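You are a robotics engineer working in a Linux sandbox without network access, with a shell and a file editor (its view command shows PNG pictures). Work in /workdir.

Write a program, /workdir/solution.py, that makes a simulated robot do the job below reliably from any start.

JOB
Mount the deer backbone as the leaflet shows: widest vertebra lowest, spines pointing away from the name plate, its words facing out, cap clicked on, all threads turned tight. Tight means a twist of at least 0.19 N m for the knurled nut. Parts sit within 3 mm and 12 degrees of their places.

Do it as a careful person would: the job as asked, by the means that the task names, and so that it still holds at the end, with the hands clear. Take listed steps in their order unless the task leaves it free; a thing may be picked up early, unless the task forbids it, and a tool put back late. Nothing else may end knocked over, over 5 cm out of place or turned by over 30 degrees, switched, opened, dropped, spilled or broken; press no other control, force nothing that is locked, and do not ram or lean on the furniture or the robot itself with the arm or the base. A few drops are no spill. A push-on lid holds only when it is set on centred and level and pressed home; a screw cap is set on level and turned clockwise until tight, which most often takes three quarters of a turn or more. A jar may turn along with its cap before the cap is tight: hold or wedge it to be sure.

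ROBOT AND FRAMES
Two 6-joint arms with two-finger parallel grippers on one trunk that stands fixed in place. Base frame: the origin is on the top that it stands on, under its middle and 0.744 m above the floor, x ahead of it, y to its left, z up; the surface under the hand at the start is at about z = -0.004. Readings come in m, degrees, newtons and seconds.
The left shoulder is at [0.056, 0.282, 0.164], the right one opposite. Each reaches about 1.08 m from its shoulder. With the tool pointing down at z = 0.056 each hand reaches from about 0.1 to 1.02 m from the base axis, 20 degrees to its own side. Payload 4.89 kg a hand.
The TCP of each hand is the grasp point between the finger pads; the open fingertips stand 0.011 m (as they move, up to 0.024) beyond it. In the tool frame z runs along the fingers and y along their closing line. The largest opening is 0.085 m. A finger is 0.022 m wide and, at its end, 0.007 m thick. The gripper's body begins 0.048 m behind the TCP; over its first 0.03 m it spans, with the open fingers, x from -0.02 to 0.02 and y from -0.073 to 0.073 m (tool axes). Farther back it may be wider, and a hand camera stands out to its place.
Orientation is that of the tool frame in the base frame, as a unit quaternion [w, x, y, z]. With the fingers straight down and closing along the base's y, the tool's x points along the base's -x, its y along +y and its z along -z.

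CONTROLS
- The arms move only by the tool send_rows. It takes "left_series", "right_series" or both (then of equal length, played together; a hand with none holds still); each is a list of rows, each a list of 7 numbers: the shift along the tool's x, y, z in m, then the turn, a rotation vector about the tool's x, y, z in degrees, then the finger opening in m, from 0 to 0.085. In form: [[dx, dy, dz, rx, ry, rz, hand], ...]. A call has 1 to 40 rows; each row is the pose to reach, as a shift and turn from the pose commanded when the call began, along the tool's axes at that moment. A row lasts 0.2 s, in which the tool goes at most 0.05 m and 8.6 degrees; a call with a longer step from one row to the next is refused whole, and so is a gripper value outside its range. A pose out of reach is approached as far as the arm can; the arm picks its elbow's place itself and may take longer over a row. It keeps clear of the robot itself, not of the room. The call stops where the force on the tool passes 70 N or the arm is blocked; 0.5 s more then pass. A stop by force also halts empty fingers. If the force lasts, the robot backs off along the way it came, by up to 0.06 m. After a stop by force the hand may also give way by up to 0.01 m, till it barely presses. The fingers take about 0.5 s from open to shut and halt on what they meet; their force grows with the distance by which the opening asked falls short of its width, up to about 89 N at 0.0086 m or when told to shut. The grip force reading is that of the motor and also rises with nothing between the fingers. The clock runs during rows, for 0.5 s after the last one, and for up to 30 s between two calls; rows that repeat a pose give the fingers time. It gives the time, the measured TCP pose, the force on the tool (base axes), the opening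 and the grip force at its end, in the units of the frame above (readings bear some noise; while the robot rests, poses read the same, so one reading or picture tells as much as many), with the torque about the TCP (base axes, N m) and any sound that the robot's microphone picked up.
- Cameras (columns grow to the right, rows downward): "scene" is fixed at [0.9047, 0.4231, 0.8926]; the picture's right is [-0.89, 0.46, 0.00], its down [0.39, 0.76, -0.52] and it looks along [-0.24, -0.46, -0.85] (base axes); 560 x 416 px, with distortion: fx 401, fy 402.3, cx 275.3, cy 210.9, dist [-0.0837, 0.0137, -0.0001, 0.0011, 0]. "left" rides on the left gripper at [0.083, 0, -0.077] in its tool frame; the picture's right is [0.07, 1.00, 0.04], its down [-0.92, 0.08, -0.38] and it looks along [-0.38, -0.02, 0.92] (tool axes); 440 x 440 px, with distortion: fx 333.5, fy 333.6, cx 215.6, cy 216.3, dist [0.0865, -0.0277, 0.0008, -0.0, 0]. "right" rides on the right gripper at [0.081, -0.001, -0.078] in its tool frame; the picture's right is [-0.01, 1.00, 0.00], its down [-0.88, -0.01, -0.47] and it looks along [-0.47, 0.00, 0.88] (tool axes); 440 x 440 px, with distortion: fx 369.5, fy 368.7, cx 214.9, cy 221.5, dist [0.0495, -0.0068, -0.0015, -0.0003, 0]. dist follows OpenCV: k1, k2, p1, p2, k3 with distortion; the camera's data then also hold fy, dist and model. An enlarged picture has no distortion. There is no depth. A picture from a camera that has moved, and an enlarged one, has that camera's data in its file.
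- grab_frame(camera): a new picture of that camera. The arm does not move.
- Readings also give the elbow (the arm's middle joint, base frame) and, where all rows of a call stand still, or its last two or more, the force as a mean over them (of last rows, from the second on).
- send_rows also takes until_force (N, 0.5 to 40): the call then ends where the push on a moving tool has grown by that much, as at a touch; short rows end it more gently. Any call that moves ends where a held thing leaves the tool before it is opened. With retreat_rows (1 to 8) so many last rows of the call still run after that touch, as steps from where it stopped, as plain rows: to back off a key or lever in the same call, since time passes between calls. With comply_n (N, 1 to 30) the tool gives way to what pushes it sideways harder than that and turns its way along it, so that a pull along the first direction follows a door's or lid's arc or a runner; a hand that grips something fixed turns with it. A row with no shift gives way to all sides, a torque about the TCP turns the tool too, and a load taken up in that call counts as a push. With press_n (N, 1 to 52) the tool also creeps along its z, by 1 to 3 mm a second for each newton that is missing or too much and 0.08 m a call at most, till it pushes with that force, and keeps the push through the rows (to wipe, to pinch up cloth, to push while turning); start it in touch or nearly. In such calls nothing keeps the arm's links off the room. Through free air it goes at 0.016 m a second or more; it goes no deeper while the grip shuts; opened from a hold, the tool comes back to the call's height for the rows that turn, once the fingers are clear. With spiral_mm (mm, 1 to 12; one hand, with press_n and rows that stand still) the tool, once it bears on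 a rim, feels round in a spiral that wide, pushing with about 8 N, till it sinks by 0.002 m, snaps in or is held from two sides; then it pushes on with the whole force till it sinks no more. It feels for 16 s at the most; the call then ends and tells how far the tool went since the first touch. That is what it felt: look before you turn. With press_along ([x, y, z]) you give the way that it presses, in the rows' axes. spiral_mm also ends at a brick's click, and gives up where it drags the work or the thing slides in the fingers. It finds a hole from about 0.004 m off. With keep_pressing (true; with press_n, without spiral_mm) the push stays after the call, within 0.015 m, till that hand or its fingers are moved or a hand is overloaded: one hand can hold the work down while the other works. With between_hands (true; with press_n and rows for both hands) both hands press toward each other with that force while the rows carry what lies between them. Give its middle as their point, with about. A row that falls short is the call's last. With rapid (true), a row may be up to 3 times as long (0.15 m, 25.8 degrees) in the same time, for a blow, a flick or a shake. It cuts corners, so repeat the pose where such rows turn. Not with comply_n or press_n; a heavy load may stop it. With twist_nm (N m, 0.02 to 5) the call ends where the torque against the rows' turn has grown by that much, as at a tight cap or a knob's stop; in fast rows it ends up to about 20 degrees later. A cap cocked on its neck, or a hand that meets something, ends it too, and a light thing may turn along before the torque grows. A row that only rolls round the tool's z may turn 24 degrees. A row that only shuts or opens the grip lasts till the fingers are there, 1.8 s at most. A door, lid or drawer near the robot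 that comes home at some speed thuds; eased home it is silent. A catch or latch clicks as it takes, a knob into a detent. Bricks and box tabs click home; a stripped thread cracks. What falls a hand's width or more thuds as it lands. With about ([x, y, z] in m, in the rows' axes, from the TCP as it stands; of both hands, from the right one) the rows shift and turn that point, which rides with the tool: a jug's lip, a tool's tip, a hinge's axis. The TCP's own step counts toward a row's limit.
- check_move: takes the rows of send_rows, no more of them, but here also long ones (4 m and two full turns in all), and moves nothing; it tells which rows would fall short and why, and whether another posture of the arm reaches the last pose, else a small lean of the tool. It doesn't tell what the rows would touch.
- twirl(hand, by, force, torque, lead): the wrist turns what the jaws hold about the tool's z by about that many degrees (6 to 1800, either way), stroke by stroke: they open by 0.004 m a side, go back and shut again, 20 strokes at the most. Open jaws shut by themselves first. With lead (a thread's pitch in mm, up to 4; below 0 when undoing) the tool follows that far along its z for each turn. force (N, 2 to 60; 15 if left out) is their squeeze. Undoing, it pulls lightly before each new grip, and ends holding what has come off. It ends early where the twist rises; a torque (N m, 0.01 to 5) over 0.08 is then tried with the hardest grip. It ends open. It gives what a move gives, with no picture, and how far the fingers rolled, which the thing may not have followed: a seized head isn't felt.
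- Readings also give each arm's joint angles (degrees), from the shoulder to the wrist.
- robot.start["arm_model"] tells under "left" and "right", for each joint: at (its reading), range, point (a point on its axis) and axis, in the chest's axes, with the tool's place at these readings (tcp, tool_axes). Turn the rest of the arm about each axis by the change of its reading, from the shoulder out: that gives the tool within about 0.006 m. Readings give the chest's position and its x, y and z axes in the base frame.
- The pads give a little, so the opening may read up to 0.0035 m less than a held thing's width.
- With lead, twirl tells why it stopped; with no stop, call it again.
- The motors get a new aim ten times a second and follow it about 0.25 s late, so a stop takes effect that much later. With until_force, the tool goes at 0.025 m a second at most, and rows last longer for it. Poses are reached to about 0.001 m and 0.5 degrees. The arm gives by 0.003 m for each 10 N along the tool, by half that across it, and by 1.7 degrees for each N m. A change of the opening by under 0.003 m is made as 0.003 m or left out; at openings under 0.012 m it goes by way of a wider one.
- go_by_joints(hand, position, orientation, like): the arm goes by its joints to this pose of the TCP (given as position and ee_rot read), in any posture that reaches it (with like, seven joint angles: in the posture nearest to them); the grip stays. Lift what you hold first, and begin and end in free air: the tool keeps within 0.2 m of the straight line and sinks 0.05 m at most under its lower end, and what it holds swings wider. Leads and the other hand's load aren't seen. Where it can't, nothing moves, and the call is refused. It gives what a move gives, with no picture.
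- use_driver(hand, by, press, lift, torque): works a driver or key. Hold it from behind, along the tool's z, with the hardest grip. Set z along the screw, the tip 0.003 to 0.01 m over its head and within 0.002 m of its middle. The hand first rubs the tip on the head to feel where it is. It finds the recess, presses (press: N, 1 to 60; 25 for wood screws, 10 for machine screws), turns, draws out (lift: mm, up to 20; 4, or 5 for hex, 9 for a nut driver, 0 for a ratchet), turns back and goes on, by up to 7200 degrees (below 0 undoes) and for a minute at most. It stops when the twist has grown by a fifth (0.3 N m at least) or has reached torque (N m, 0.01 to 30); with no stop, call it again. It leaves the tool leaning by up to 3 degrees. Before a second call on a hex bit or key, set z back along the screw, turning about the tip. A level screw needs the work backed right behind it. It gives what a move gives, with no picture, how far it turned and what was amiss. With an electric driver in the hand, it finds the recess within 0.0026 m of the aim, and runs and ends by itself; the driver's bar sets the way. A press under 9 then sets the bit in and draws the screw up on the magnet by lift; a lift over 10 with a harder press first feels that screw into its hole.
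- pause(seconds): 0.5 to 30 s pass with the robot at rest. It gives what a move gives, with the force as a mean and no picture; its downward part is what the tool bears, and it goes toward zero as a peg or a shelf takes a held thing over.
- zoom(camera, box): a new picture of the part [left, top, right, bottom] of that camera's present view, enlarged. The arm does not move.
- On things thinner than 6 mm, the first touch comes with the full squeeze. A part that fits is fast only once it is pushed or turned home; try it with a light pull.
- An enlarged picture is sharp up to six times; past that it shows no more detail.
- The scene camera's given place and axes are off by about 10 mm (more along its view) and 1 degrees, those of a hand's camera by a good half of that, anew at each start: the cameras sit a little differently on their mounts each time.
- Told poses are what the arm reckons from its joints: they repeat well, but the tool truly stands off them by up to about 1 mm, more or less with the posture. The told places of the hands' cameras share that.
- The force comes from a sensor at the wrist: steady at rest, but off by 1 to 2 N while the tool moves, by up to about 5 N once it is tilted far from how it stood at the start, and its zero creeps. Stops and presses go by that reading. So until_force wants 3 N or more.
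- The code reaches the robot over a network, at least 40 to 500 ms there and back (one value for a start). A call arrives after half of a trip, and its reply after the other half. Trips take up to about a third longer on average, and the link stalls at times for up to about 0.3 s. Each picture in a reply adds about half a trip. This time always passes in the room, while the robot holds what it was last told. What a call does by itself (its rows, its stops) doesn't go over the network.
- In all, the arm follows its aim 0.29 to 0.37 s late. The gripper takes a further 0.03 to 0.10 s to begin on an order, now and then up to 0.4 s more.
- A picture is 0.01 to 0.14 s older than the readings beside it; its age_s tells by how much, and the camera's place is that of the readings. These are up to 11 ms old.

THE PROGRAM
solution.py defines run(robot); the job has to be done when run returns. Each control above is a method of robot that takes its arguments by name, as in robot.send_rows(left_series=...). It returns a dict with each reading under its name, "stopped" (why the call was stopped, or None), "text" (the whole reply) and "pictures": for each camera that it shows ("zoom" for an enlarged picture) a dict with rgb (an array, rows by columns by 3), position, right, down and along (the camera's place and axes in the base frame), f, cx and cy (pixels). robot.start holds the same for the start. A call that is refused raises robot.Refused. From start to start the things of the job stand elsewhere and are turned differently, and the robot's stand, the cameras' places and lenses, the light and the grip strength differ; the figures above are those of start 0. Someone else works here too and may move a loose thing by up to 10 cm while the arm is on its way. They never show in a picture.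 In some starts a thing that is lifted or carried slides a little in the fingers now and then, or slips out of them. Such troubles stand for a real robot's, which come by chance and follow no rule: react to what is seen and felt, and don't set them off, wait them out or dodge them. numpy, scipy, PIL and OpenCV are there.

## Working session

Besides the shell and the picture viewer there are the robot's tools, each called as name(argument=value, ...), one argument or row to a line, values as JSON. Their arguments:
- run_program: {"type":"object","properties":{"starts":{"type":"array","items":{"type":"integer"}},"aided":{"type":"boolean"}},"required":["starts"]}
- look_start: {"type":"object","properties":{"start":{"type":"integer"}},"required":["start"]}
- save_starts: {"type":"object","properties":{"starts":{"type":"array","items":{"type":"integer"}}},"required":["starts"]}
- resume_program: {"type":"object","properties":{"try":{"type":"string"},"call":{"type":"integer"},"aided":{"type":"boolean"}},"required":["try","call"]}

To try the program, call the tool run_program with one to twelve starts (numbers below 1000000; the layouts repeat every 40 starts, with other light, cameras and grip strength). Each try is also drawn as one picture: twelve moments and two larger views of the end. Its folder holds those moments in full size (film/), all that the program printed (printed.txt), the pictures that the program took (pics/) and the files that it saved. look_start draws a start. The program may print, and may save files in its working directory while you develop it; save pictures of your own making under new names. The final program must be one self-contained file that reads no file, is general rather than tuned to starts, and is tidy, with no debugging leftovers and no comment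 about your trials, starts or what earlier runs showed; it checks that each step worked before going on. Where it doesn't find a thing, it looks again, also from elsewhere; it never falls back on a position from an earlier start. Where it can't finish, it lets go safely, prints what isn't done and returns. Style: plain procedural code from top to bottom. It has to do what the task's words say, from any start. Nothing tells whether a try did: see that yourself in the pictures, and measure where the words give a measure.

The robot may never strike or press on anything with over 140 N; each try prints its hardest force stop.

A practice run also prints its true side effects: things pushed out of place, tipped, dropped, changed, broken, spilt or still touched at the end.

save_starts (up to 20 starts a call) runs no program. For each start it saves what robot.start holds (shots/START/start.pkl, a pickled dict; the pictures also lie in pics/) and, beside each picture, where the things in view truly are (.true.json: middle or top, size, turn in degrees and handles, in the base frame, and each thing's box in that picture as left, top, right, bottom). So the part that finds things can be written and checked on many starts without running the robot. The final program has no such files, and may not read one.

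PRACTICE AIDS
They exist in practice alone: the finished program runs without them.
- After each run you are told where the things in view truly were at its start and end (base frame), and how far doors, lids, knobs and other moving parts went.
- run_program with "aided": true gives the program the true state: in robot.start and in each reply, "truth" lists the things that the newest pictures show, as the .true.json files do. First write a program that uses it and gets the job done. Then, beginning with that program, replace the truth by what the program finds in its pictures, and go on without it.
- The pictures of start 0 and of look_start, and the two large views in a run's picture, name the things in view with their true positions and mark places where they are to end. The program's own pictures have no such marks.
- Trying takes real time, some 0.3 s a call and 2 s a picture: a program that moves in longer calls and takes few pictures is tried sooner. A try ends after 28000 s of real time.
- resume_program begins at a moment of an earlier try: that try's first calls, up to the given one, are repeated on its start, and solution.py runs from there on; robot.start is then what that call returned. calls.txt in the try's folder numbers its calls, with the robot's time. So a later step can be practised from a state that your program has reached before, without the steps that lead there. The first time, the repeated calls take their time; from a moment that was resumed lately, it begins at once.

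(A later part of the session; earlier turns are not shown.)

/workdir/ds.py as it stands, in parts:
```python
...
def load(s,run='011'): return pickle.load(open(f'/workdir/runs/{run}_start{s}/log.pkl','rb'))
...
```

View /workdir/runs/036_start33/film.png

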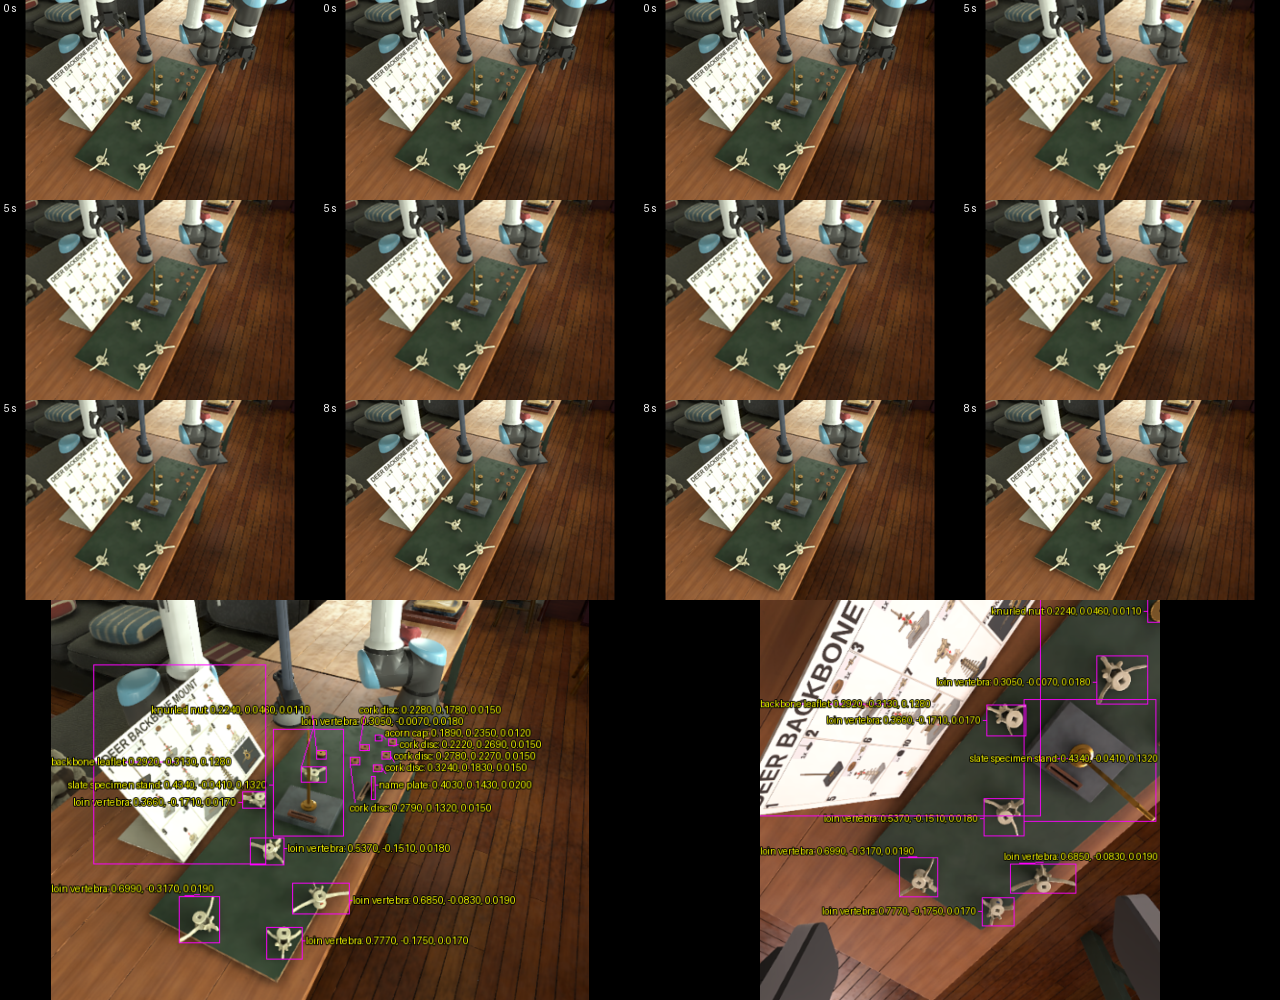

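View /workdir/runs/036_start32/film.png

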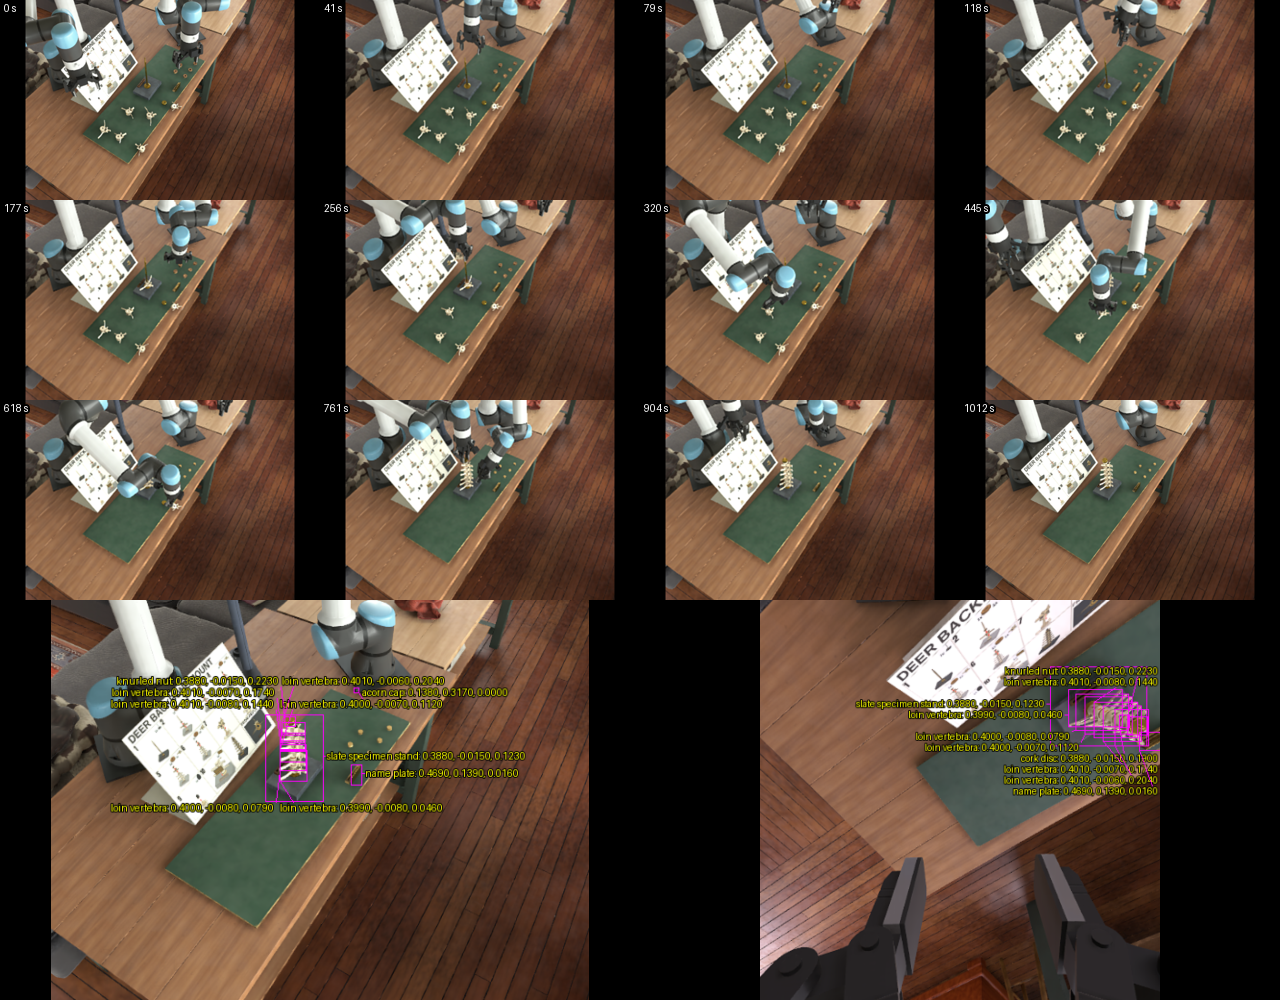

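```bash
cd /workdir && ls runs/036_start33 runs/036_start33/*/; cat runs/036_start33/calls.txt; cat src/g_survey.py src/h_plan.py
```

```text
runs/036_start33:
calls.txt
film
film.png
pics
printed.txt
solution.py

runs/036_start33/film/:
00_0s.png
01_0s.png
02_0s.png
03_5s.png
04_5s.png
05_5s.png
06_5s.png
07_5s.png
08_5s.png
09_8s.png
10_8s.png
11_8s.png

runs/036_start33/pics/:
000_left.json
000_left.png
000_right.json
000_right.png
000_scene.json
000_scene.png
002_zoom.json
002_zoom.png
1 3.8 s send_rows
2 4.0 s zoom
3 5.3 s send_rows
4 6.8 s send_rows
5 8.3 s send_rows
# ---------------------------------------------------------------- getting to know the place

STACK = [name for number in range(1, 7) for name in (f'vertebra {number}', f'cork disc {number}')][:-1] + ['nut']
PARTS = STACK + ['cap', 'name plate']


def wake_up(robot):
    start = robot.start
    state.clear()
    state.update(robot=robot, read={key: value for key, value in start.items() if key.startswith(HANDS)},
                 board_z=0.005, scale=1.0, load=dict.fromkeys(HANDS), lens={}, mount={}, correction={}, stand_z={},
                 heard='', misses=[])
    state['shoulder'] = {hand: np.add(start['chest position'], start['arm_model'][hand]['point'][0]) for hand in HANDS}
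    state['aim'] = {hand: tool(hand) for hand in HANDS}
    state['gap'] = dict.fromkeys(HANDS, WIDE_OPEN)
    for hand in HANDS:
        state['lens'][hand] = start['pictures'].get(hand) or call('grab_frame', camera=hand)['pictures'][hand]
        state['mount'][hand] = inverse(tool(hand)) @ told_camera(state['lens'][hand])
        state['correction'][hand] = np.eye(4)
    things.clear()
    for name in PARTS + ['stand', 'holder', 'board', 'leaflet']:
        add_thing(name)


def add_thing(name):
    word = name.split()[0]
    things[name] = {'name': name, 'kind': {'vertebra': 'bone', 'cork': 'disc', 'name': 'plate'}.get(word, word),
                    'rank': len(things) // 2, 'pose': None, 'mounted': False, 'seen_by': [], 'failed': [], 'movable': ['leaflet']}
    return things[name]


def lose(thing, last=None):
    """Forget where a thing is, but for its last pose, which tells where to look first."""
    if last is not None or thing['pose'] is not None:
        thing['last'] = thing['pose'] if last is None else last
    for other in things.values():
        if other is thing or other['mounted'] and thing['kind'] == 'stand':
            other['pose'] = None


def note(found, doubt=0.0):
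    """Give the places of what was recognised to the things that fit, unless something else is known to be there."""
    news, found = False, [entry for entry in found if entry[0] > RECOGNISED[entry[1]['kind']] + doubt]
    for _, model, pose in sorted(found, key=lambda entry: 0.15 * (entry[1]['kind'] in ROUND) - entry[0]):
        kind, point = model['kind'], centre(model, pose)
        there = {other['kind'] for other in placed('leaflet') if not other['mounted']
                 and cloud_distance(cloud_of(other, other['pose'])[:, [0, 1, 3, 3]], balls([point * [1, 1, 0]], 0)) < 0.009}
        fitting = [thing for thing in things.values() if thing['kind'] == kind and not thing['mounted']
                   and (thing['rank'] == model['rank'] if kind == 'bone' else thing['pose'] is None)]
        if fitting and there <= {'stand', 'pedestal', {'plate': 'holder', 'holder': 'plate'}.get(kind)}:
            put(fitting[0], pose)
            news = True
            if kind == 'disc' and 'pedestal' not in there:
                add_thing(f'pedestal {len(things)}')['pose'] = upright(pose[:3, 3])
    return news


def put(thing, pose):
    """Note a thing's pose. The stand takes along what is on it; a round thing that leans is rolled till its x is level."""
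    if thing['kind'] == 'stand':
        for part, place in riders(pose):
            part['pose'] = place
    elif thing['kind'] in ROUND and 1 < lean(pose[:3, 2]) < 179:
        level = unit(cross(EZ, pose[:3, 2]))
        pose = frame(np.column_stack([level, cross(pose[:3, 2], level), pose[:3, 2]]), pose[:3, 3])
    thing['pose'] = pose


def riders(stand_pose):
    """The mounted parts, with their poses."""
    return [(part, stand_pose @ seat(part)) for part in things.values() if part['mounted']]


def seat(part):
    """Where a part belongs, in the stand's frame."""
    if part['kind'] == 'plate':
        return shift(0, SLOT_Y * state['scale'], SLOT_FLOOR * state['scale'])
    if part['kind'] == 'cap':
        return shift(z=(ROD_TOP - CAP_LOOSE) * state['scale'])
    return shift(z=COLLAR_TOP * state['scale'] + sum(size(things[name])[2] for name in STACK[:STACK.index(part['name'])]))


def rod_tip():
    return carry(things['stand']['pose'], [0, 0, ROD_TOP * state['scale']])


def overview():
    """Find the board and the leaflet from high above, with the upper arms drawn back."""
    views = []
    for swerve in (15, -15, 45):
        for hand in HANDS:
            swing = SIDE[hand] * heading(wrist_axes(hand, tool(hand)[:3, 3], -EZ)[0])
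            place = waiting_pose(hand, swing, 0.4)[:3, 3] + 0.07 * EX
            slide(hand, hand_down(place, SIDE[hand] * (90 - swerve)))
            views.append(take(hand))
        things['board']['pose'] = find_board(views)
        if things['board']['pose'] is not None:
            things['leaflet']['pose'] = find_leaflet(views)
        if things['leaflet']['pose'] is not None:
            return views
    raise Trouble('the board and the leaflet were not both found')


def misses_near(point):
    """How often a close look near this point has not shown what was expected."""
    return sum(np.linalg.norm(point - miss) < 0.05 for miss in state['misses'])


def scan(view, point, wanted):
    """Enlarge what strikes the eye in this view near the point, and note what it turns out to be.

    Where a closer look has not borne out an earlier find, it takes a clearer match.
    """
    stand, bearers = things['stand'], [{'plate': 'holder', 'disc': 'pedestal'}.get(thing['kind']) for thing in wanted]
    tried, fruitless = [], 0
    while fruitless < 6 and any(thing['pose'] is None for thing in wanted):
        pixels = spots(view, unexplained(view, [thing['name'] for thing in placed() if thing['kind'] in bearers]))
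        fresh = [spot for spot in on_level(view, pixels, state['board_z'] + 0.015)
                 if np.linalg.norm(spot - point) < 0.3 and all(np.linalg.norm(spot - other) > 0.012 for other in tried)]
        if not fresh:
            break
        kinds, radius, spot = ['bone', 'disc', 'nut', 'cap', 'plate', 'holder'], 0.075, fresh[0]
        if stand['pose'] is None:
            kinds, radius, spot = ['stand'], 0.11, max(fresh[:30], key=lambda spot: matches(
                stand, resting_poses(stand, view, project(view, spot)), view, 0.03, 2 * MM)[0][0])
        close = take(view['hand'], spot, radius)
        fruitless += not note(recognise(kinds, close, project(close, spot)), min(0.04 * misses_near(spot), 0.12))
        tried.append(spot)


def lookouts(wanted):
    """Where to look for these things: point, distance, slants and azimuths of the camera.

    The name plate stands on its edge, so it is known only from the side of its words.
    """
    board, plate, holder = things['board']['pose'], things['name plate'], things['holder']
    thirds = sorted((carry(board, [x, 0, 0]) for x in (0, -0.28, 0.28)), key=lambda point: -point[1])
    lasts = [np.r_[thing['last'][:2, 3], state['board_z']] for thing in wanted if 'last' in thing]
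    swerves = np.arange(-30, 31, 15)
    if wanted[-1] is plate and 'last' in plate:
        yield lasts[-1], 0.42, (28, 20), heading(-plate['last'][:3, 1]) + 1.5 * swerves
    for point in lasts + (thirds[1:2] if things['stand']['pose'] is None else []) + thirds:
        yield point, 0.48, (0, 15, 30), range(0, 360, 20)
    for side in (-90, 90):
        if plate['pose'] is None and holder['pose'] is not None:
            yield centre(holder), 0.42, (28, 20), heading(holder['pose'][:3, 0]) + side + 1.5 * swerves
    for point, azimuth in itertools.product(lasts + thirds, (180, 90, 270, 0)):
        yield point, 0.42, (28, 18), azimuth + swerves


def search(*names):
    """Look for these things, from ever new places, till all are found. Gives the views."""
    wanted, views = [things[name] for name in names], []
    for point, *lookout in lookouts(wanted):
        if all(thing['pose'] is not None for thing in wanted):
            break
        for hand in sorted(HANDS, key=lambda hand: (state['load'][hand] is None, hand not in state['stand_z'])):
            if state['load'][hand] is None:
                state['gap'][hand] = WIDE_OPEN
            view = look(hand, point, None, *lookout, most_hidden=0.25) or look(hand, point, None, *lookout)
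            if view:
                views.append(view)
                scan(view, point, wanted)
                break
    missing = [thing['name'] for thing in wanted if thing['pose'] is None]
    if missing:
        raise Trouble('not found: ' + ', '.join(missing))
    return views


def calibrate(hand):
    """Look at the stand from all round. That tells where the hand's camera truly sits and, the first time, the scale."""
    stand, first = things['stand'], not state['stand_z']
    tip, foot, before = rod_tip(), stand['pose'][:3, 3] + 0.02 * EZ, (state['correction'][hand], state['scale'])

    def adjust(views, reach):
        pose, support = fit(stand, stand['pose'], views, (0.01, 0.01, 0.01, 0, 0, 2), reach, riders(stand['pose']), [hand], 0.02 * first)
        put(stand, pose)
        return np.median(support)

    state['gap'][hand] = WIDE_OPEN
    wide, close, support = [], [], 0.0
    for roll, tilts in ((-125, (0, -18, 18)), (-35, (-20, 20, 0)), (55, (0, 18, -18)), (145, (20, -20, 0))):
        azimuth = heading(rolled_pose(hand, tip + 0.05 * EZ, -EZ, roll)[:3, 0])
        if travel(hand, [viewpoint(hand, eye_at(tip, 0.16, 21 - 0.6 * tilt, azimuth + swerve), azimuth + swerve, tilt)
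                         for tilt in tilts for swerve in (0, -20, 20, -40, 40)], 0.015):
            wide += [take(hand), take(hand, foot, 0.09)]
            close.append(take(hand, tip - 0.015 * EZ, 0.03))
    if len(close) >= 3:
        adjust(wide, 0.02)
        adjust(wide, 0.004)
        for azimuth in (60, 180, 300):
            close += filter(None, [look(hand, foot, 0.1, 0.3, (35, 25), range(azimuth - 45, azimuth + 46, 15))])
        adjust(wide + close, 0.006)
        support = adjust(wide + close, 0.0)
    if support < SEEN:
        state['correction'][hand], state['scale'] = before
        lose(stand)
        raise Trouble('the stand could not be measured')
    state['stand_z'][hand] = stand['pose'][2, 3]
    if first:
        state['board_z'] = things['board']['pose'][2, 3] = stand['pose'][2, 3]


def survey():
    """Find everything. The discs next to the stand are to be used first, while the stack is still low."""
    views = overview()
    for hand in HANDS * 2:
        try:
            views += search('stand')
            calibrate(hand)
            break
        except Trouble as trouble:
            print('Trying again:', trouble)
    else:
        raise Trouble('the stand could not be measured')
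    refit_board([view for view in views if view['hand'] == hand])
    views = [view for view in views + search(*PARTS) if view['hand'] == hand]
    refit_board(views)
    pose = find_leaflet(views, things['leaflet']['pose'])
    things['leaflet']['pose'] = things['leaflet']['home'] = things['leaflet']['pose'] if pose is None else pose
    discs = [thing for thing in placed() if thing['kind'] == 'disc']
    for disc, pose in zip(discs, sorted((disc['pose'] for disc in discs), key=lambda pose: apart(pose, things['stand']['pose'])[0])):
        disc['pose'] = pose
    state['surveyed'] = True


def refit_board(views):
    """Measure the board anew, in views of a calibrated camera."""
    board, views = things['board'], [green_patch(view) for view in views]
    fits = {reach: fit(board, board['pose'], views, (reach, reach, 0, 0, 0, min(100 * reach, 2)), reach) for reach in (0.004, 0.015, 0.05)}
    pose, support = fits[max(fits, key=lambda reach: fits[reach][1].mean() - reach)]
    if support.max() > 0.4:
        board['pose'] = pose


# ---------------------------------------------------------------- choosing a hand and a grasp

# How each kind is set down: the right way, and halfway there from upside down. From halfway, the plate sinks on its back.
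ATTITUDES = {kind: [turn(EX, tip) for tip in tips]
             for kind, tips in {'bone': (0, 90), 'disc': (0, 0), 'nut': (0, 90), 'cap': (90, 90), 'plate': (0, -9)}.items()}


def grasp_families(part):
    """For each: where the pads touch, the width there, azimuths, tilts, final tilts, and how far the tips go past in mm."""
    (width, depth, height), mid, all_round = size(part), shift(*middle(part)), range(0, 360, 15)
    return {
        'bone': [(mid, depth, (0, 180), (0, 25, -25, 45, -45, 180), (0,), (height / 2 / MM - 3, 6)),
                 (shift(z=height - 2.5 * MM), 0.027 * state['scale'], (60, 90, 120, 240, 270, 300), (0, 20, -20, 40, -40), (), (4, 1)),
                 (mid @ shift(y=depth / 2 - 4 * MM), 4.4 * MM, (90, 270), (56, -124, 62, -118, 48, -132, 90, -90), (), (3,)),
                 (shift(z=height / 2) @ turn(EX, -90), height, (0, 180), (60, -60), (), (2,))],
        'disc': [(mid, width, all_round, (0, 20, -20), (0,), (6, 3.5, 1.2))],
        'nut': [(shift(z=0.63 * height), width, all_round, (0, 18, -18, 36, -36, 50, 56, 90), (0,), (5.5, 3.5, 2)),
                (shift(z=0.45 * height), width, all_round, (-124, -128, 180), (), (3.5, 2))],
        'cap': [(shift(z=0.45 * height), width, all_round[::2], (-90, -70, -55, -110, 90, 70, 110, 57), (-90, -70, -55), (5.5, 3.5, 2)),
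                (mid @ turn(EX, -90), height, (0, 180), (0, -30, -45, 50), (), (5.5, 3.5, 2)),
                (mid @ turn(EX, -90), height, all_round, (0,), (), (3.5,))],
        'plate': [(shift(z=0.75 * height), width, (-90, 90), (-25, -32, -18, -40, 0, 15, -10, 25, 55),
                   (-25, -32, -18, -40, 55), (7, 1)),
                  (shift(z=0.52 * height), width, (-90, 90), (55, -32, 90), (55,), (-7, 1))],
    }[part['kind']]


def grasps(part):
    """The ways to hold a part, cheapest first. Each gives the tool's pose in the part's frame.

    A grasp is 'final' if the part can be mounted in it; the others only serve to set it down in a better way.
    """
    if 'grasps' not in part:
        kind, options = part['kind'], []
        for number, (touch, span, azimuths, tilts, finals, bites) in enumerate(grasp_families(part)):
            for azimuth, tilt, bite, aside, slack in itertools.product(azimuths, tilts, bites, (0, 4, -4, 7, -7), (13, 7)):
                pose = touch @ hand_down((0, 0, 0), azimuth, tilt) @ shift(aside * MM, 0, bite * MM - fingertip(span))
                cost = (0.3 * tilts.index(tilt) + 0.8 * bites.index(bite) + 0.25 * abs(aside)
                        + 3 * (kind == 'bone' and abs(aside) > 5) + (slack < 10) + 2 * number + 4 * (bite < 0))
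                options.append({'pose': pose, 'width': span, 'gap': span + slack * MM, 'cost': cost,
                                'final': tilt in finals and (kind != 'plate' or azimuth * tilt > 0)})
        part['grasps'] = sorted(options, key=lambda grasp: grasp['cost'])
    return part['grasps']


def floor_room(part, pose, grasp, margin=2.5 * MM):
    """How far the fingertips stay above the board or the table while they close on the part at this pose."""
    points = cloud_of(part, pose)[:, :3]
    error = (points[:, 2] - ground(points, -MM)).min()
    tips = [line([-0.011, y, fingertip(gap)], [0.011, y, fingertip(gap)], 0.004)
            for gap in (grasp['gap'], grasp['width']) for side in (-1, 1) for y in side * (gap / 2 + np.array([0, 0.0075]))]
    tips = carry(pose @ grasp['pose'], np.vstack(tips))
    return (tips[:, 2] - ground(tips, margin)).min() - (error if -7.5 * MM < error < 3.5 * MM else 0)


def above(pose, height):
    """A tool pose raised between its own fingers: upward, but not along the line on which they close."""
    return shift(*height * unit(EZ - pose[2, 1] * pose[:3, 1])) @ pose


def strain(hand, poses, gap, cloud):
    """How awkward these poses are for the arm; infinite where one is not possible. The leaflet could be moved."""
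    room = min(clearance(hand, pose, gap, cloud) for pose in poses)
    roll = abs(wrist_roll(hand, poses[0]))
    if room < 1.5 * MM or roll > ROLL_LIMIT - 9:
        return np.inf
    if not any(waiting_places(OTHER[hand], poses, cloud_of(things['leaflet'], things['leaflet']['pose']), 0.045)):
        return np.inf
    reach = np.linalg.norm(poses[0][:2, 3] - state['shoulder'][hand][:2])
    return (max(0, 5 - room / MM) / 2 + (roll / 160) ** 2 / 2 + 6 * max(0, reach - 0.65) + 0.3 * (hand not in state['stand_z'])
            + 3 * hinders(things['leaflet']['pose'], hand, poses))


def hinders(leaflet_pose, hand, poses):
    cloud = cloud_of(things['leaflet'], leaflet_pose)
    return any(-1 < clearance(hand, pose, 0.06, cloud) < 1.5 * MM for pose in poses)


def entry(part):
    """Where a part first meets the rod or the slot, in the stand's frame."""
    return shift(*state['scale'] * np.array([0, SLOT_Y, SLOT_TOP] if part['kind'] == 'plate' else [0, 0, ROD_TOP]))


def way_down(part, grasp_pose):
    """How far the hand can take a part down from its entry: to its seat, or till the rod nears the palm."""
    way = entry(part)[2, 3] - seat(part)[2, 3]
    if part['name'] not in STACK:
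        return way
    overhang = max(0, fingertip(size(part)[1]) - grasp_pose[2, 3] + 1.5 * MM)
    return min(way - overhang - (NUT_THREAD + MM) * (part['kind'] == 'nut'), 0.043 + grasp_pose[2, 3])


def spying(part, pose):
    """From the tool's pose at the entry, a pose from which its camera sees both the part and its goal."""
    aside = {'plate': 0.0, 'cap': 0.0}.get(part['kind'], -0.028) * pose[:3, 0] * [1, 1, 0]
    aside -= {'bone': 0.018, 'plate': 0.005}.get(part['kind'], 0) * things['stand']['pose'][:3, 1]
    return shift(*(aside + (0.022 if part['kind'] == 'plate' else 0.014) * EZ)) @ pose


def mounting_poses(part, grasp_pose, spin):
    pose = things['stand']['pose'] @ entry(part) @ turn(EZ, spin) @ grasp_pose
    return [shift(z=-way_down(part, grasp_pose)) @ pose, spying(part, pose)]


def picking_poses(pose, grasp):
    return [pose @ grasp['pose'], above(pose @ grasp['pose'], 0.06)]


def suits(part, pose, grasp):
    """Whether the hand is above the part and off the ground. For a flat plate, the fingertips have to reach the ground."""
    hand = pose @ grasp['pose']
    least, most = (0.2 * MM, 2 * MM) if is_flat_plate(part, pose) else (1.4 * MM, 1)
    return lean(-hand[:3, 2]) <= 65 and abs(hand[2, 1]) <= 0.4 and least < floor_room(part, pose, grasp) < most


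def picking_cost(hand, part, pose, grasp, cloud):
    if not suits(part, pose, grasp):
        return np.inf
    failures = sum(hand == earlier and apart(tried, grasp['pose'])[1] < 20 for earlier, tried in part['failed'])
    cloud = np.vstack([cloud, cloud_of(part, pose)])
    change = part['seen_by'][-1:] == [OTHER[hand]]
    return grasp['cost'] + 1.5 * failures + 0.5 * change + strain(hand, picking_poses(pose, grasp), grasp['gap'], cloud)


def mounting_plan(part, pose, endings):
    """The best way to take the part from this pose straight to the stand; None if there is none."""
    cloud, best = obstacles(part['name'], *part['movable']), None
    at_stand = obstacles(*PARTS, *part['movable'], 'stand') if part['name'] in STACK else cloud
    for (number, grasp), hand in itertools.product(enumerate(grasps(part)), HANDS):
        limit = best['cost'] if best else 30
        cost = picking_cost(hand, part, pose, grasp, cloud) if grasp['final'] and grasp['cost'] < limit else np.inf
        if cost >= limit:
            continue
        if (number, hand) not in endings:
            endings[number, hand] = min((strain(hand, mounting_poses(part, grasp['pose'], spin), grasp['gap'], at_stand), spin)
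                                        for spin in range(0, 360 if part['kind'] in ROUND else 1, 20))
        ending, spin = endings[number, hand]
        if cost + ending < limit:
            best = {'cost': cost + ending, 'hand': hand, 'grasp': grasp, 'spin': spin,
                    'poses': picking_poses(pose, grasp) + mounting_poses(part, grasp['pose'], spin)}
    return best


def free_rests(part, near, attitude):
    """Poses in which the part could rest on the board in this attitude, in the roomiest places near a point."""
    board, cloud = things['board'], obstacles(part['name'])
    places = carry(board['pose'], [[x, y, 0] for x in np.arange(-0.32, 0.33, 0.04) for y in (-0.08, -0.04, 0, 0.04, 0.08)])
    room = (cdist(places[:, :2], cloud[:, :2]) - cloud[:, 3] - 0.3 * np.minimum(cloud[:, 2], 0.25)).min(1)
    order = np.argsort(0.15 * np.linalg.norm(places - near, axis=1) - np.minimum(room, 0.1))
    rest = attitude @ shift(*-middle(part))
    rest, chosen = shift(z=-cloud_of(part, rest)[:, 2].min()) @ rest, []
    for place in places[order][room[order] > max(size(part)) / 2 + 0.012]:
        if len(chosen) < 4 and all(np.linalg.norm(place - other) > 0.1 for other in chosen):
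            chosen.append(place)
    return [[upright(place, yaw) @ rest for yaw in range(0, 360, 30)] for place in chosen]


def spun(part, rest, grasp):
    """A round part's rest, turned about its own axis so that the hand is on top if it lies on its side."""
    return rest @ turn(EZ, 90 - heading(-grasp['pose'][:3, 2])) if part['kind'] in ROUND else rest


def picks(part, pose, rest, cloud, count):
    """The first few ways to take the part at this pose that also serve to bring it to this rest: cost, hand and grasp."""
    found = ((picking_cost(hand, part, pose, grasp, cloud), hand, grasp) for grasp in grasps(part)
             if suits(part, pose, grasp) and suits(part, spun(part, rest, grasp), grasp) for hand in HANDS)
    return sorted(itertools.islice((pick for pick in found if pick[0] < 30), count), key=lambda pick: pick[0])


def moving_plan(part, attitude, onward_cost):
    """A way to set the part down in this attitude where it can be taken better; None if there is none."""
    cloud, places = obstacles(part['name'], *part['movable']), free_rests(part, centre(part), attitude)
    ways = picks(part, part['pose'], places[0][0], cloud, 40) if places else []
    for rests in places if ways else []:
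        best = None
        for rest in rests:
            onward = onward_cost(rest)
            for cost, hand, grasp in ways:
                limit, goal = best['cost'] if best else 60, spun(part, rest, grasp)
                cost += 4 + onward
                cost += picking_cost(hand, part, goal, grasp, cloud) - grasp['cost'] if cost < limit else 0
                if cost < limit:
                    best = {'cost': cost, 'hand': hand, 'grasp': grasp, 'rest': goal,
                            'poses': picking_poses(part['pose'], grasp) + picking_poses(goal, grasp)}
        if best:
            return best
    return None


def make_plan(part):
    """The best way to deal with the part; None if there is none.

    A part that lies upside down is righted in two steps. It may first have to be turned to face another way.
    """
    pose, endings, (right, halfway) = part['pose'], {}, ATTITUDES[part['kind']]

    def mounting_cost(rest):
        return (mounting_plan(part, rest, endings) or {'cost': np.inf})['cost']

    def tipping_cost(attitude, rest):
        ways = picks(part, rest, shift(z=0.2) @ attitude, obstacles(part['name'], *part['movable']), 4)
        return ways[0][0] if ways else np.inf

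    if is_upside_down(part, pose):
        attitude, plans = halfway, [moving_plan(part, halfway, functools.partial(tipping_cost, right))]
    else:
        attitude, plans = right, [mounting_plan(part, pose, endings)]
        if not plans[0] or plans[0]['cost'] > 12:
            plans.append(moving_plan(part, right, mounting_cost))
    return (min(filter(None, plans), key=lambda plan: plan['cost'], default=None)
            or moving_plan(part, frame(pose[:3, :3]), functools.partial(tipping_cost, attitude)))
```

save_starts(
  starts=[20,21,22,23,24,25,26,27,28,29,30,31,32,33,34,35],
)

```text
shots/20: start.pkl, pics/000_scene.true.json, pics/000_right.true.json, pics/000_left.true.json
shots/21: start.pkl, pics/000_scene.true.json, pics/000_right.true.json, pics/000_left.true.json
shots/22: start.pkl, pics/000_scene.true.json, pics/000_right.true.json, pics/000_left.true.json
shots/23: start.pkl, pics/000_scene.true.json, pics/000_right.true.json, pics/000_left.true.json
shots/24: start.pkl, pics/000_scene.true.json, pics/000_right.true.json, pics/000_left.true.json
shots/25: start.pkl, pics/000_scene.true.json, pics/000_right.true.json, pics/000_left.true.json
shots/26: start.pkl, pics/000_scene.true.json, pics/000_right.true.json, pics/000_left.true.json
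shots/27: start.pkl, pics/000_scene.true.json, pics/000_right.true.json, pics/000_left.true.json
shots/28: start.pkl, pics/000_scene.true.json, pics/000_right.true.json, pics/000_left.true.json
shots/29: start.pkl, pics/000_scene.true.json, pics/000_right.true.json, pics/000_left.true.json
shots/30: start.pkl, pics/000_scene.true.json, pics/000_right.true.json, pics/000_left.true.json
shots/31: start.pkl, pics/000_scene.true.json, pics/000_right.true.json, pics/000_left.true.json
shots/32: start.pkl, pics/000_scene.true.json, pics/000_right.true.json, pics/000_left.true.json
shots/33: start.pkl, pics/000_scene.true.json, pics/000_right.true.json, pics/000_left.true.json
shots/34: start.pkl, pics/000_scene.true.json, pics/000_right.true.json, pics/000_left.true.json
shots/35: start.pkl, pics/000_scene.true.json, pics/000_right.true.json, pics/000_left.true.json
```

```bash
cd /workdir && python - <<'P'
import pickle,os,numpy as np
for n in range(40):
    f=f'shots/{n}/start.pkl'
    if not os.path.exists(f): continue
    s=pickle.load(open(f,'rb'))
    print(n,*[f"{h[0]} {np.round(s[h+'_position'],2).tolist()} {np.round(s[h+'_joint angles']).astype(int).tolist()} q{np.round(s[h+'_ee_rot'],2).tolist() if abs(s[h+'_ee_rot'][2])<.999 else ''}" for h in('left','right')])
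s=pickle.load(open('shots/33/start.pkl','rb'))
print(s['arm_model']['right']); print(s['text'][:1500])
P
cat src/b_things.py | sed -n 1,200p
```

```text
0 l [0.54, 0.27, 0.32] [2, -1, 0, 96, 94, 90, 2] q r [0.52, -0.21, 0.34] [9, -1, 0, 92, 91, 90, 9] q
1 l [0.59, 0.27, 0.28] [2, 6, 0, 93, 99, 90, 2] q r [0.53, -0.18, 0.28] [12, 3, 0, 97, 100, 90, 12] q
2 l [0.61, 0.21, 0.27] [8, 12, 0, 88, 100, 90, 8] q r [0.5, -0.24, 0.28] [5, -4, 0, 103, 99, 90, 5] q
3 l [0.54, 0.14, 0.25] [16, 8, 0, 95, 103, 90, 16] q r [0.59, -0.28, 0.29] [1, 6, 0, 91, 98, 90, 1] q
4 l [0.61, 0.25, 0.29] [3, 9, 0, 89, 98, 90, 3] q r [0.5, -0.25, 0.33] [4, -5, 0, 98, 93, 90, 4] q
5 l [0.64, 0.2, 0.28] [8, 16, 0, 81, 98, 90, 8] q r [0.53, -0.35, 0.31] [-8, -4, 0, 99, 95, 90, -8] q
6 l [0.54, 0.16, 0.3] [15, 5, 0, 91, 96, 90, 15] q r [0.44, -0.17, 0.26] [16, -6, 0, 108, 102, 90, 16] q
7 l [0.56, 0.07, 0.3] [23, 14, 0, 81, 95, 90, 23] q r [0.29, -0.25, 0.23] [8, -34, 0, 130, 96, 90, 8] q
8 l [0.66, 0.39, 0.27] [-10, 14, 0, 86, 99, 90, -10] q r [0.55, -0.13, 0.32] [17, 8, 0, 86, 94, 90, 17] q
9 l [0.59, 0.32, 0.36] [-3, 4, 0, 84, 88, 90, -3] q r [0.59, -0.29, 0.32] [0, 6, 0, 88, 94, 90, 0] q
10 l [0.55, 0.09, 0.32] [21, 12, 0, 80, 92, 90, 21] q r [0.49, -0.27, 0.29] [2, -7, 0, 104, 98, 90, 2] q
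11 l [0.59, 0.18, 0.28] [11, 10, 0, 88, 98, 90, 12] q r [0.46, -0.32, 0.34] [-5, -14, 0, 102, 89, 90, -5] q
12 l [0.54, 0.17, 0.3] [14, 4, 0, 93, 97, 90, 14] q r [0.36, -0.15, 0.26] [22, -15, 0, 115, 100, 90, 22] q
13 l [0.56, 0.25, 0.33] [4, 2, 0, 90, 92, 90, 4] q r [0.54, -0.14, 0.33] [16, 7, 0, 85, 92, 90, 16] q
14 l [0.54, 0.14, 0.3] [16, 7, 0, 89, 96, 90, 16] q r [0.43, -0.2, 0.29] [12, -11, 0, 108, 97, 90, 12] q
15 l [0.57, 0.22, 0.26] [7, 6, 0, 96, 102, 90, 7] q r [0.61, -0.24, 0.26] [5, 10, 0, 91, 101, 90, 5] q
16 l [0.61, 0.27, 0.28] [1, 9, 0, 90, 98, 90, 1] q r [0.58, -0.24, 0.27] [5, 6, 0, 95, 101, 90, 5] q
18 l [0.64, 0.08, 0.26] [19, 24, 0, 73, 97, 90, 18] q r [0.37, -0.3, 0.32] [-2, -26, 0, 113, 87, 90, -2] q
19 l [0.6, 0.2, 0.25] [9, 12, 0, 92, 103, 90, 9] q r [0.61, -0.35, 0.34] [-7, 6, 0, 84, 90, 90, -7] q
20 l [0.47, -0.02, 0.25] [34, 15, 0, 87, 102, 90, 34] q r [0.27, -0.28, 0.34] [3, -38, 0, 115, 77, 90, 3] q
21 l [0.54, 0.24, 0.31] [5, 1, 0, 95, 96, 90, 5] q r [0.41, -0.24, 0.28] [8, -16, 0, 113, 97, 90, 8] q
22 l [0.53, 0.17, 0.27] [13, 5, 0, 96, 101, 90, 13] q r [0.51, -0.24, 0.3] [6, -4, 0, 101, 97, 90, 6] q
23 l [0.54, 0.15, 0.27] [15, 6, 0, 94, 101, 90, 15] q r [0.57, -0.25, 0.33] [4, 4, 0, 88, 92, 90, 4] q
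24 l [0.53, 0.33, 0.3] [-6, -4, 0, 101, 97, 90, -6] q r [0.56, -0.07, 0.33] [22, 14, 0, 77, 91, 90, 22] q
25 l [0.64, 0.18, 0.29] [10, 16, 0, 79, 95, 90, 10] q r [0.52, -0.21, 0.33] [9, -1, 0, 93, 92, 90, 9] q
26 l [0.66, 0.43, 0.3] [-14, 12, 0, 83, 95, 90, -14] q r [0.57, -0.25, 0.34] [4, 5, 0, 87, 91, 90, 5] q
27 l [0.48, 0.3, 0.32] [-1, -10, 0, 103, 93, 90, -1] q r [0.55, -0.12, 0.27] [18, 9, 0, 91, 101, 90, 18] q
28 l [0.54, 0.15, 0.33] [15, 6, 0, 87, 92, 90, 15] q r [0.43, -0.36, 0.28] [-12, -19, 0, 115, 96, 90, -12] q
29 l [0.55, 0.11, 0.29] [19, 10, 0, 87, 98, 90, 19] q r [0.5, -0.25, 0.27] [5, -4, 0, 104, 101, 90, 5] q
30 l [0.54, 0.15, 0.33] [16, 6, 0, 86, 92, 90, 16] q r [0.62, -0.34, 0.35] [-6, 8, 0, 80, 89, 90, -6] q
31 l [0.65, 0.26, 0.29] [3, 15, 0, 82, 97, 90, 2] q r [0.57, -0.39, 0.34] [-12, 1, 0, 90, 90, 90, -12] q
32 l [0.54, 0.14, 0.28] [17, 8, 0, 91, 99, 90, 17] q r [0.55, -0.33, 0.35] [-6, -1, 0, 91, 90, 90, -6] q
33 l [0.58, 0.24, 0.3] [5, 7, 0, 90, 96, 90, 5] q r [0.33, -0.2, 0.36] [16, 4, 0, 84, 268, -90, -164] q
34 l [0.61, 0.42, 0.29] [-14, 6, 0, 93, 98, 90, -14] q r [0.59, -0.22, 0.26] [7, 9, 0, 94, 103, 90, 7] q
35 l [0.46, 0.1, 0.36] [23, 0, 0, 88, 88, 90, 23] q r [0.62, -0.45, 0.31] [-16, 8, 0, 86, 94, 90, -16] q
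{'at': [16.36, 4.41, 0.0, 83.65, 267.96, -89.99, -163.58], 'range': [[-170.0, 170.0], [-95.0, 112.0], [0.0, 0.0], [2.0, 164.0], [-66.0, 273.0], [-170.0, 170.0], [-175.0, 175.0]], 'point': [[0.06, -0.42, 0.0], [0.0211, -0.2876, 0.0], [0.0211, -0.2876, 0.0], [0.0894, -0.4041, 0.4238], [0.4653, -0.2937, 0.437], [0.4296, -0.1719, 0.437], [0.3334, -0.2001, 0.3372]], 'axis': [[0.0, 0.0, 1.0], [-0.2817, 0.9595, 0.0], [0.0, 0.0, 0.0], [-0.2817, 0.9595, 0.0], [0.2817, -0.9595, 0.0], [0.9595, 0.2817, -0.0018], [-0.0017, -0.0004, -1.0]], 'slides': [False, False, False, False, False, False, False], 'tcp': [0.3332, -0.2001, 0.1952], 'tool_axes': [[-1.0, 0.001, 0.0017], [0.001, 1.0, -0.0004], [-0.0017, -0.0004, -1.0]]}
t: 0.0
left_position: [0.5831, 0.2366, 0.3006]
left_ee_rot: [0.0, 0.0, 1.0, -0.001]
left_wrist_force: [0.0, 0.0, 0.0]
left_ft_torque: [0.0, 0.0, 0.0]
left_finger_gap: 0.0852
left_grip_force: 0.0
left_joint angles: [5.3, 6.6, 0.0, 89.8, 96.3, 89.9, 5.3]
left_elbow: [0.107, 0.4089, 0.5859]
right_position: [0.333, -0.2, 0.3591]
right_ee_rot: [-0.001, 0.0, 1.0, 0.0]
right_wrist_force: [0.0, 0.0, 0.0]
right_ft_torque: [0.0, 0.0, 0.0]
right_finger_gap: 0.0852
right_grip_force: 0.1
right_joint angles: [16.4, 4.4, 0.0, 83.6, 268.0, -90.0, -163.6]
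right_elbow: [0.09, -0.404, 0.5879]
chest position: [-0.0002, 0.0002, 0.1641]
chest axes: [[1.0, 0.0004, 0.0], [-0.0004, 1.0, 0.0], [0.0, 0.0, 1.0]]
# ---------------------------------------------------------------- the things' shapes
# A shape is made of convex solids and of marks: loops on or just under a face, such as the rim of a bore.
# Sizes are nominal, in mm; the kit's true scale is measured on the stand. A part's frame lies at the lower end of
# its bore, z along the bore. Assembled, all frames share the stand's axes: spines along +y, slot and words toward -y.

BOARD_THICKNESS = 9 * MM
SLATE_TOP, COLLAR_TOP, ROD_TOP = 20.2 * MM, 30.5 * MM, 251.2 * MM
SLOT_Y, SLOT_TOP, SLOT_FLOOR = -42.3 * MM, 29.2 * MM, 21.5 * MM
PAST_SHOULDER = 35 * MM  # this far down the rod, a part is on its square
NUT_THREAD = 6 * MM  # the last of the nut's way, which it has to be turned
CAP_LOOSE = 7 * MM  # how far the cap goes on before it has to be pressed


def ring(radius, z, count=32):
    angles = np.arange(count) * 2 * np.pi / count
    return np.c_[radius * np.cos(angles), radius * np.sin(angles), np.full(count, z)]


def rectangle(width, depth, z, y=0):
    return np.array([[i * width / 2, y + j * depth / 2, z] for i, j in ((-1, -1), (1, -1), (1, 1), (-1, 1))])


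def block(width, depth, bottom, top, y=0):
    return np.vstack([rectangle(width, depth, bottom, y), rectangle(width, depth, top, y)])


def lathe(*profile):
    return np.vstack([ring(radius, z) for radius, z in profile])


def ball(centre, radii):
    return np.vstack([ring(np.cos(rise), np.sin(rise), 10) for rise in np.radians([-72, -36, 0, 36, 72])]) * radii + centre


def post(x, y, z, radius, half_height):
    """An upright spindle. The hull of two of them is a blade."""
    return np.vstack([ring(radius * girth, z + half_height * rise, 6)
                      for girth, rise in ((0.4, -1), (1, -0.6), (1, 0.6), (0.4, 1))]) + [x, y, 0]


def stand_shape():
    slate, collar, shoulder, top = 20.16, 30.50, 221.31, 251.19
    slot_y, slot_top, rod, tip, lip = -42.30, 29.24, 5.90, 2.51, 2.08
    solids = [block(147, 107.87, 0, slate), block(70.71, 13.61, slate, slot_top, slot_y),
              lathe((19.7, slate), (19.7, 24.69), (13.27, collar)),
              np.vstack([block(rod, rod, collar, shoulder), rectangle(3, 3, 223.11)]),
              lathe((tip, 220), (tip, top - 1), (tip - 0.5, top - 0.3), (1.2, top))]
    width, depth = 59.80, 3.41
    marks = [(rectangle(width + lip, depth + lip, slot_top, slot_y), EZ, 0), (rectangle(width, depth, slot_top - 1.01, slot_y), EZ, 1.5)]
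    return solids, marks


def disc_shape():
    radius, height, bore, rim = 12.31, 5.90, 4.55, 5.59
    marks = [(ring(rim, height), EZ, 0), (ring(bore, height - 1), EZ, 1), (ring(rim, 0), -EZ, 0), (ring(bore, 1), -EZ, 1)]
    return [lathe((radius, 0), (radius, height))], marks


def nut_shape():
    radius, face, boss, height, bore, rim = 13.79, 12.88, 3.71, 13.63, 2.77, 3.05
    wheel = lathe((face, boss), (radius, boss + 1), (radius, height - 1), (face, height))
    marks = [(ring(rim, height), EZ, 0), (ring(bore, height - 0.5), EZ, 1), (ring(bore + 1, 0), -EZ, 0), (ring(bore, 1), -EZ, 1)]
    return [wheel, lathe((8.5, 0), (8.5, boss))], marks


def cap_shape():
    return [lathe((6.63, 0), (7.30, 5), (7.31, 9), (6.73, 13), (4.01, 17), (0.5, 18.73))], []


def plate_shape():
    label = rectangle(55.17, 20.75, -1.5, 19.43)[:, [0, 2, 1]]
    return [block(58.43, 2.96, 0, 31.4)], [(label, -EY, 0)]


def holder_shape():
    return [block(70.7, 13.6, 0, 9)], []


def bone_shape(rank):
    height, reach, length = 29.42 - 0.98 * rank, 60.91 - 7.36 * rank, 39.07 + 0.97 * rank
    radius, face, waist, level = 13.51, 12.82, 9.21, height / 2
    body = [lathe((face, 0), (radius, 1.5), (radius, 3), (waist, 8)), lathe((waist, 2), (waist, height - 2)),
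            lathe((waist, height - 8), (radius, height - 3), (radius, height - 1.5), (face, height))]
    elbow = post(0.57 * reach + 4.31, -0.43, level - 0.22, 1.77, 4.81)
    corner, fork = post(8.54, 17.43, level + 0.11, 2.87, 7.55), post(0, 25.20, level + 0.92, 2.47, 6.85)
    half = [np.vstack([post(10, 4.86, level - 0.22, 3.12, 1.43), elbow]),
            np.vstack([elbow, post(reach, -7.81, level + 2.60, 1.45, 5.97)]),
            np.vstack([post(9.53, 8, level + 0.56, 1.87, 7.63), corner]), np.vstack([corner, fork]),
            ball([12.25, 21.05, level + 7.48], [3.94, 3.44, 3.54]), ball([6.53, 24.50, level - 7.31], [2.90, 2.51, 4.12])]
    spine = np.vstack([post(0, 25, level + 0.45, 2.07, 7.25), post(0, length, level + 0.80, 2.22, 7.58)])
    marks = [(rectangle(side, side, z), normal, depth) for side, depth in ((9.84, 0), (6.17, 1.5))
             for z, normal in ((height - depth, EZ), (depth, -EZ))]
    return body + half + [solid * [-1, 1, 1] for solid in half] + [spine], marks


def leaflet_shape():
    return [np.vstack([rectangle(420.00, 1, 1), rectangle(420.00, 1, 263.00, 150.00)])], []


def board_shape():
    return [block(823.5, 303.7, -0.1, 0)], []


def pedestal_shape():
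    return [lathe((7, -8), (7, 0))], []


# For each kind: its shape, how closely that follows the real thing, and the spacing of its obstacle points.
KINDS = {'stand': (stand_shape, 0.6 * MM, 8 * MM), 'bone': (bone_shape, 0.7 * MM, 5 * MM),
         'disc': (disc_shape, 0.4 * MM, 5 * MM), 'nut': (nut_shape, 0.5 * MM, 5 * MM),
         'cap': (cap_shape, 0.4 * MM, 4 * MM), 'plate': (plate_shape, 0.5 * MM, 6 * MM),
         'holder': (holder_shape, 0.6 * MM, 7 * MM), 'pedestal': (pedestal_shape, 0.6 * MM, 7 * MM),
         'leaflet': (leaflet_shape, 5 * MM, 20 * MM), 'board': (board_shape, 3 * MM, 50 * MM)}


def surface_points(triangles, spacing):
    points = [triangles.reshape(-1, 3)]
    for a, b, c in triangles[np.ptp(triangles, axis=1).max(1) > spacing]:
        points += [line(a, point, spacing / 2) for point in line(b, c, spacing / 2)]
    points = np.vstack(points)
    return points[np.unique(np.floor(points / spacing), axis=0, return_index=True)[1]]


@functools.cache
def shape(kind, *rank):
    """A shape's corners, the planes of its faces, its edges with their two faces each, and its marks."""
    builder, grain, spacing = KINDS[kind]
    solids, marks = builder(*rank)
    planes, firsts, edges, sides, triangles = [], [], [], [], []
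    for solid in solids:
        hull = ConvexHull(solid * MM)
        firsts.append(len(planes))
        for face, (corners, neighbours) in enumerate(zip(hull.simplices, hull.neighbors)):
            for corner, neighbour in enumerate(neighbours):
                if face < neighbour and hull.equations[face, :3] @ hull.equations[neighbour, :3] < 0.99999:
                    edges.append(hull.points[np.delete(corners, corner)])
                    sides.append((len(planes) + face, len(planes) + neighbour))
        planes.extend(hull.equations)
        triangles.extend(hull.points[hull.simplices])
    planes, sides, corners = np.array(planes), np.array(sides), np.vstack(solids) * MM
    low, high = corners.min(0), corners.max(0)
    bend = (planes[sides[:, 0], :3] * planes[sides[:, 1], :3]).sum(1)
    return {'solids': [solid * MM for solid in solids], 'planes': planes, 'firsts': firsts, 'edges': np.array(edges), 'sides': sides,
            'creases': (bend < 0.8) & (kind != 'bone'), 'size': high - low, 'middle': (low + high) / 2, 'grain': grain,
            'marks': [(np.stack([loop, np.roll(loop, 1, 0)], 1) * MM, normal, depth * MM) for loop, normal, depth in marks],
            'cloud': surface_points(np.array(triangles), spacing)}


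def shape_of(thing):
    return shape('bone', thing['rank']) if thing['kind'] == 'bone' else shape(thing['kind'])


def scale_of(thing):
    return 1.0 if thing['kind'] == 'leaflet' else state['scale']


def size(thing):
    return shape_of(thing)['size'] * scale_of(thing)


def middle(thing):
    """The middle of a thing's bounding box, in its own frame."""
    return shape_of(thing)['middle'] * scale_of(thing)


def centre(thing, pose=None):
    return carry(thing['pose'] if pose is None else pose, middle(thing))


def turned_over(thing, pose, axis=EY):
    """The pose after half a turn about one of the thing's axes, which leaves its outline much the same."""
    return pose @ shift(*middle(thing)) @ turn(axis, 180) @ shift(*-middle(thing))


def cloud_of(thing, pose):
    return balls(carry(pose, shape_of(thing)['cloud'] * scale_of(thing)), 0.0)


def placed(*but):
    """The things whose places are known, but for the board and those named."""
    return [thing for name, thing in things.items() if thing['pose'] is not None and name not in ('board', *but)]


def beyond(name, points):
    """How far outside the outline of the board or of the stand's slate the points lie; below zero within it."""
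    thing = things[name]
    return (np.abs(carry(inverse(thing['pose']), points)[..., :2]) - size(thing)[:2] / 2).max(-1)


def ground(points, margin=0.0):
    """The height of what lies under the points: the stand's slate, the board or the table."""
    on_slate = things['stand']['pose'] is not None and beyond('stand', points) < min(margin, MM)
    return state['board_z'] + np.where(on_slate, SLATE_TOP * state['scale'], -BOARD_THICKNESS * (beyond('board', points) > margin))
```

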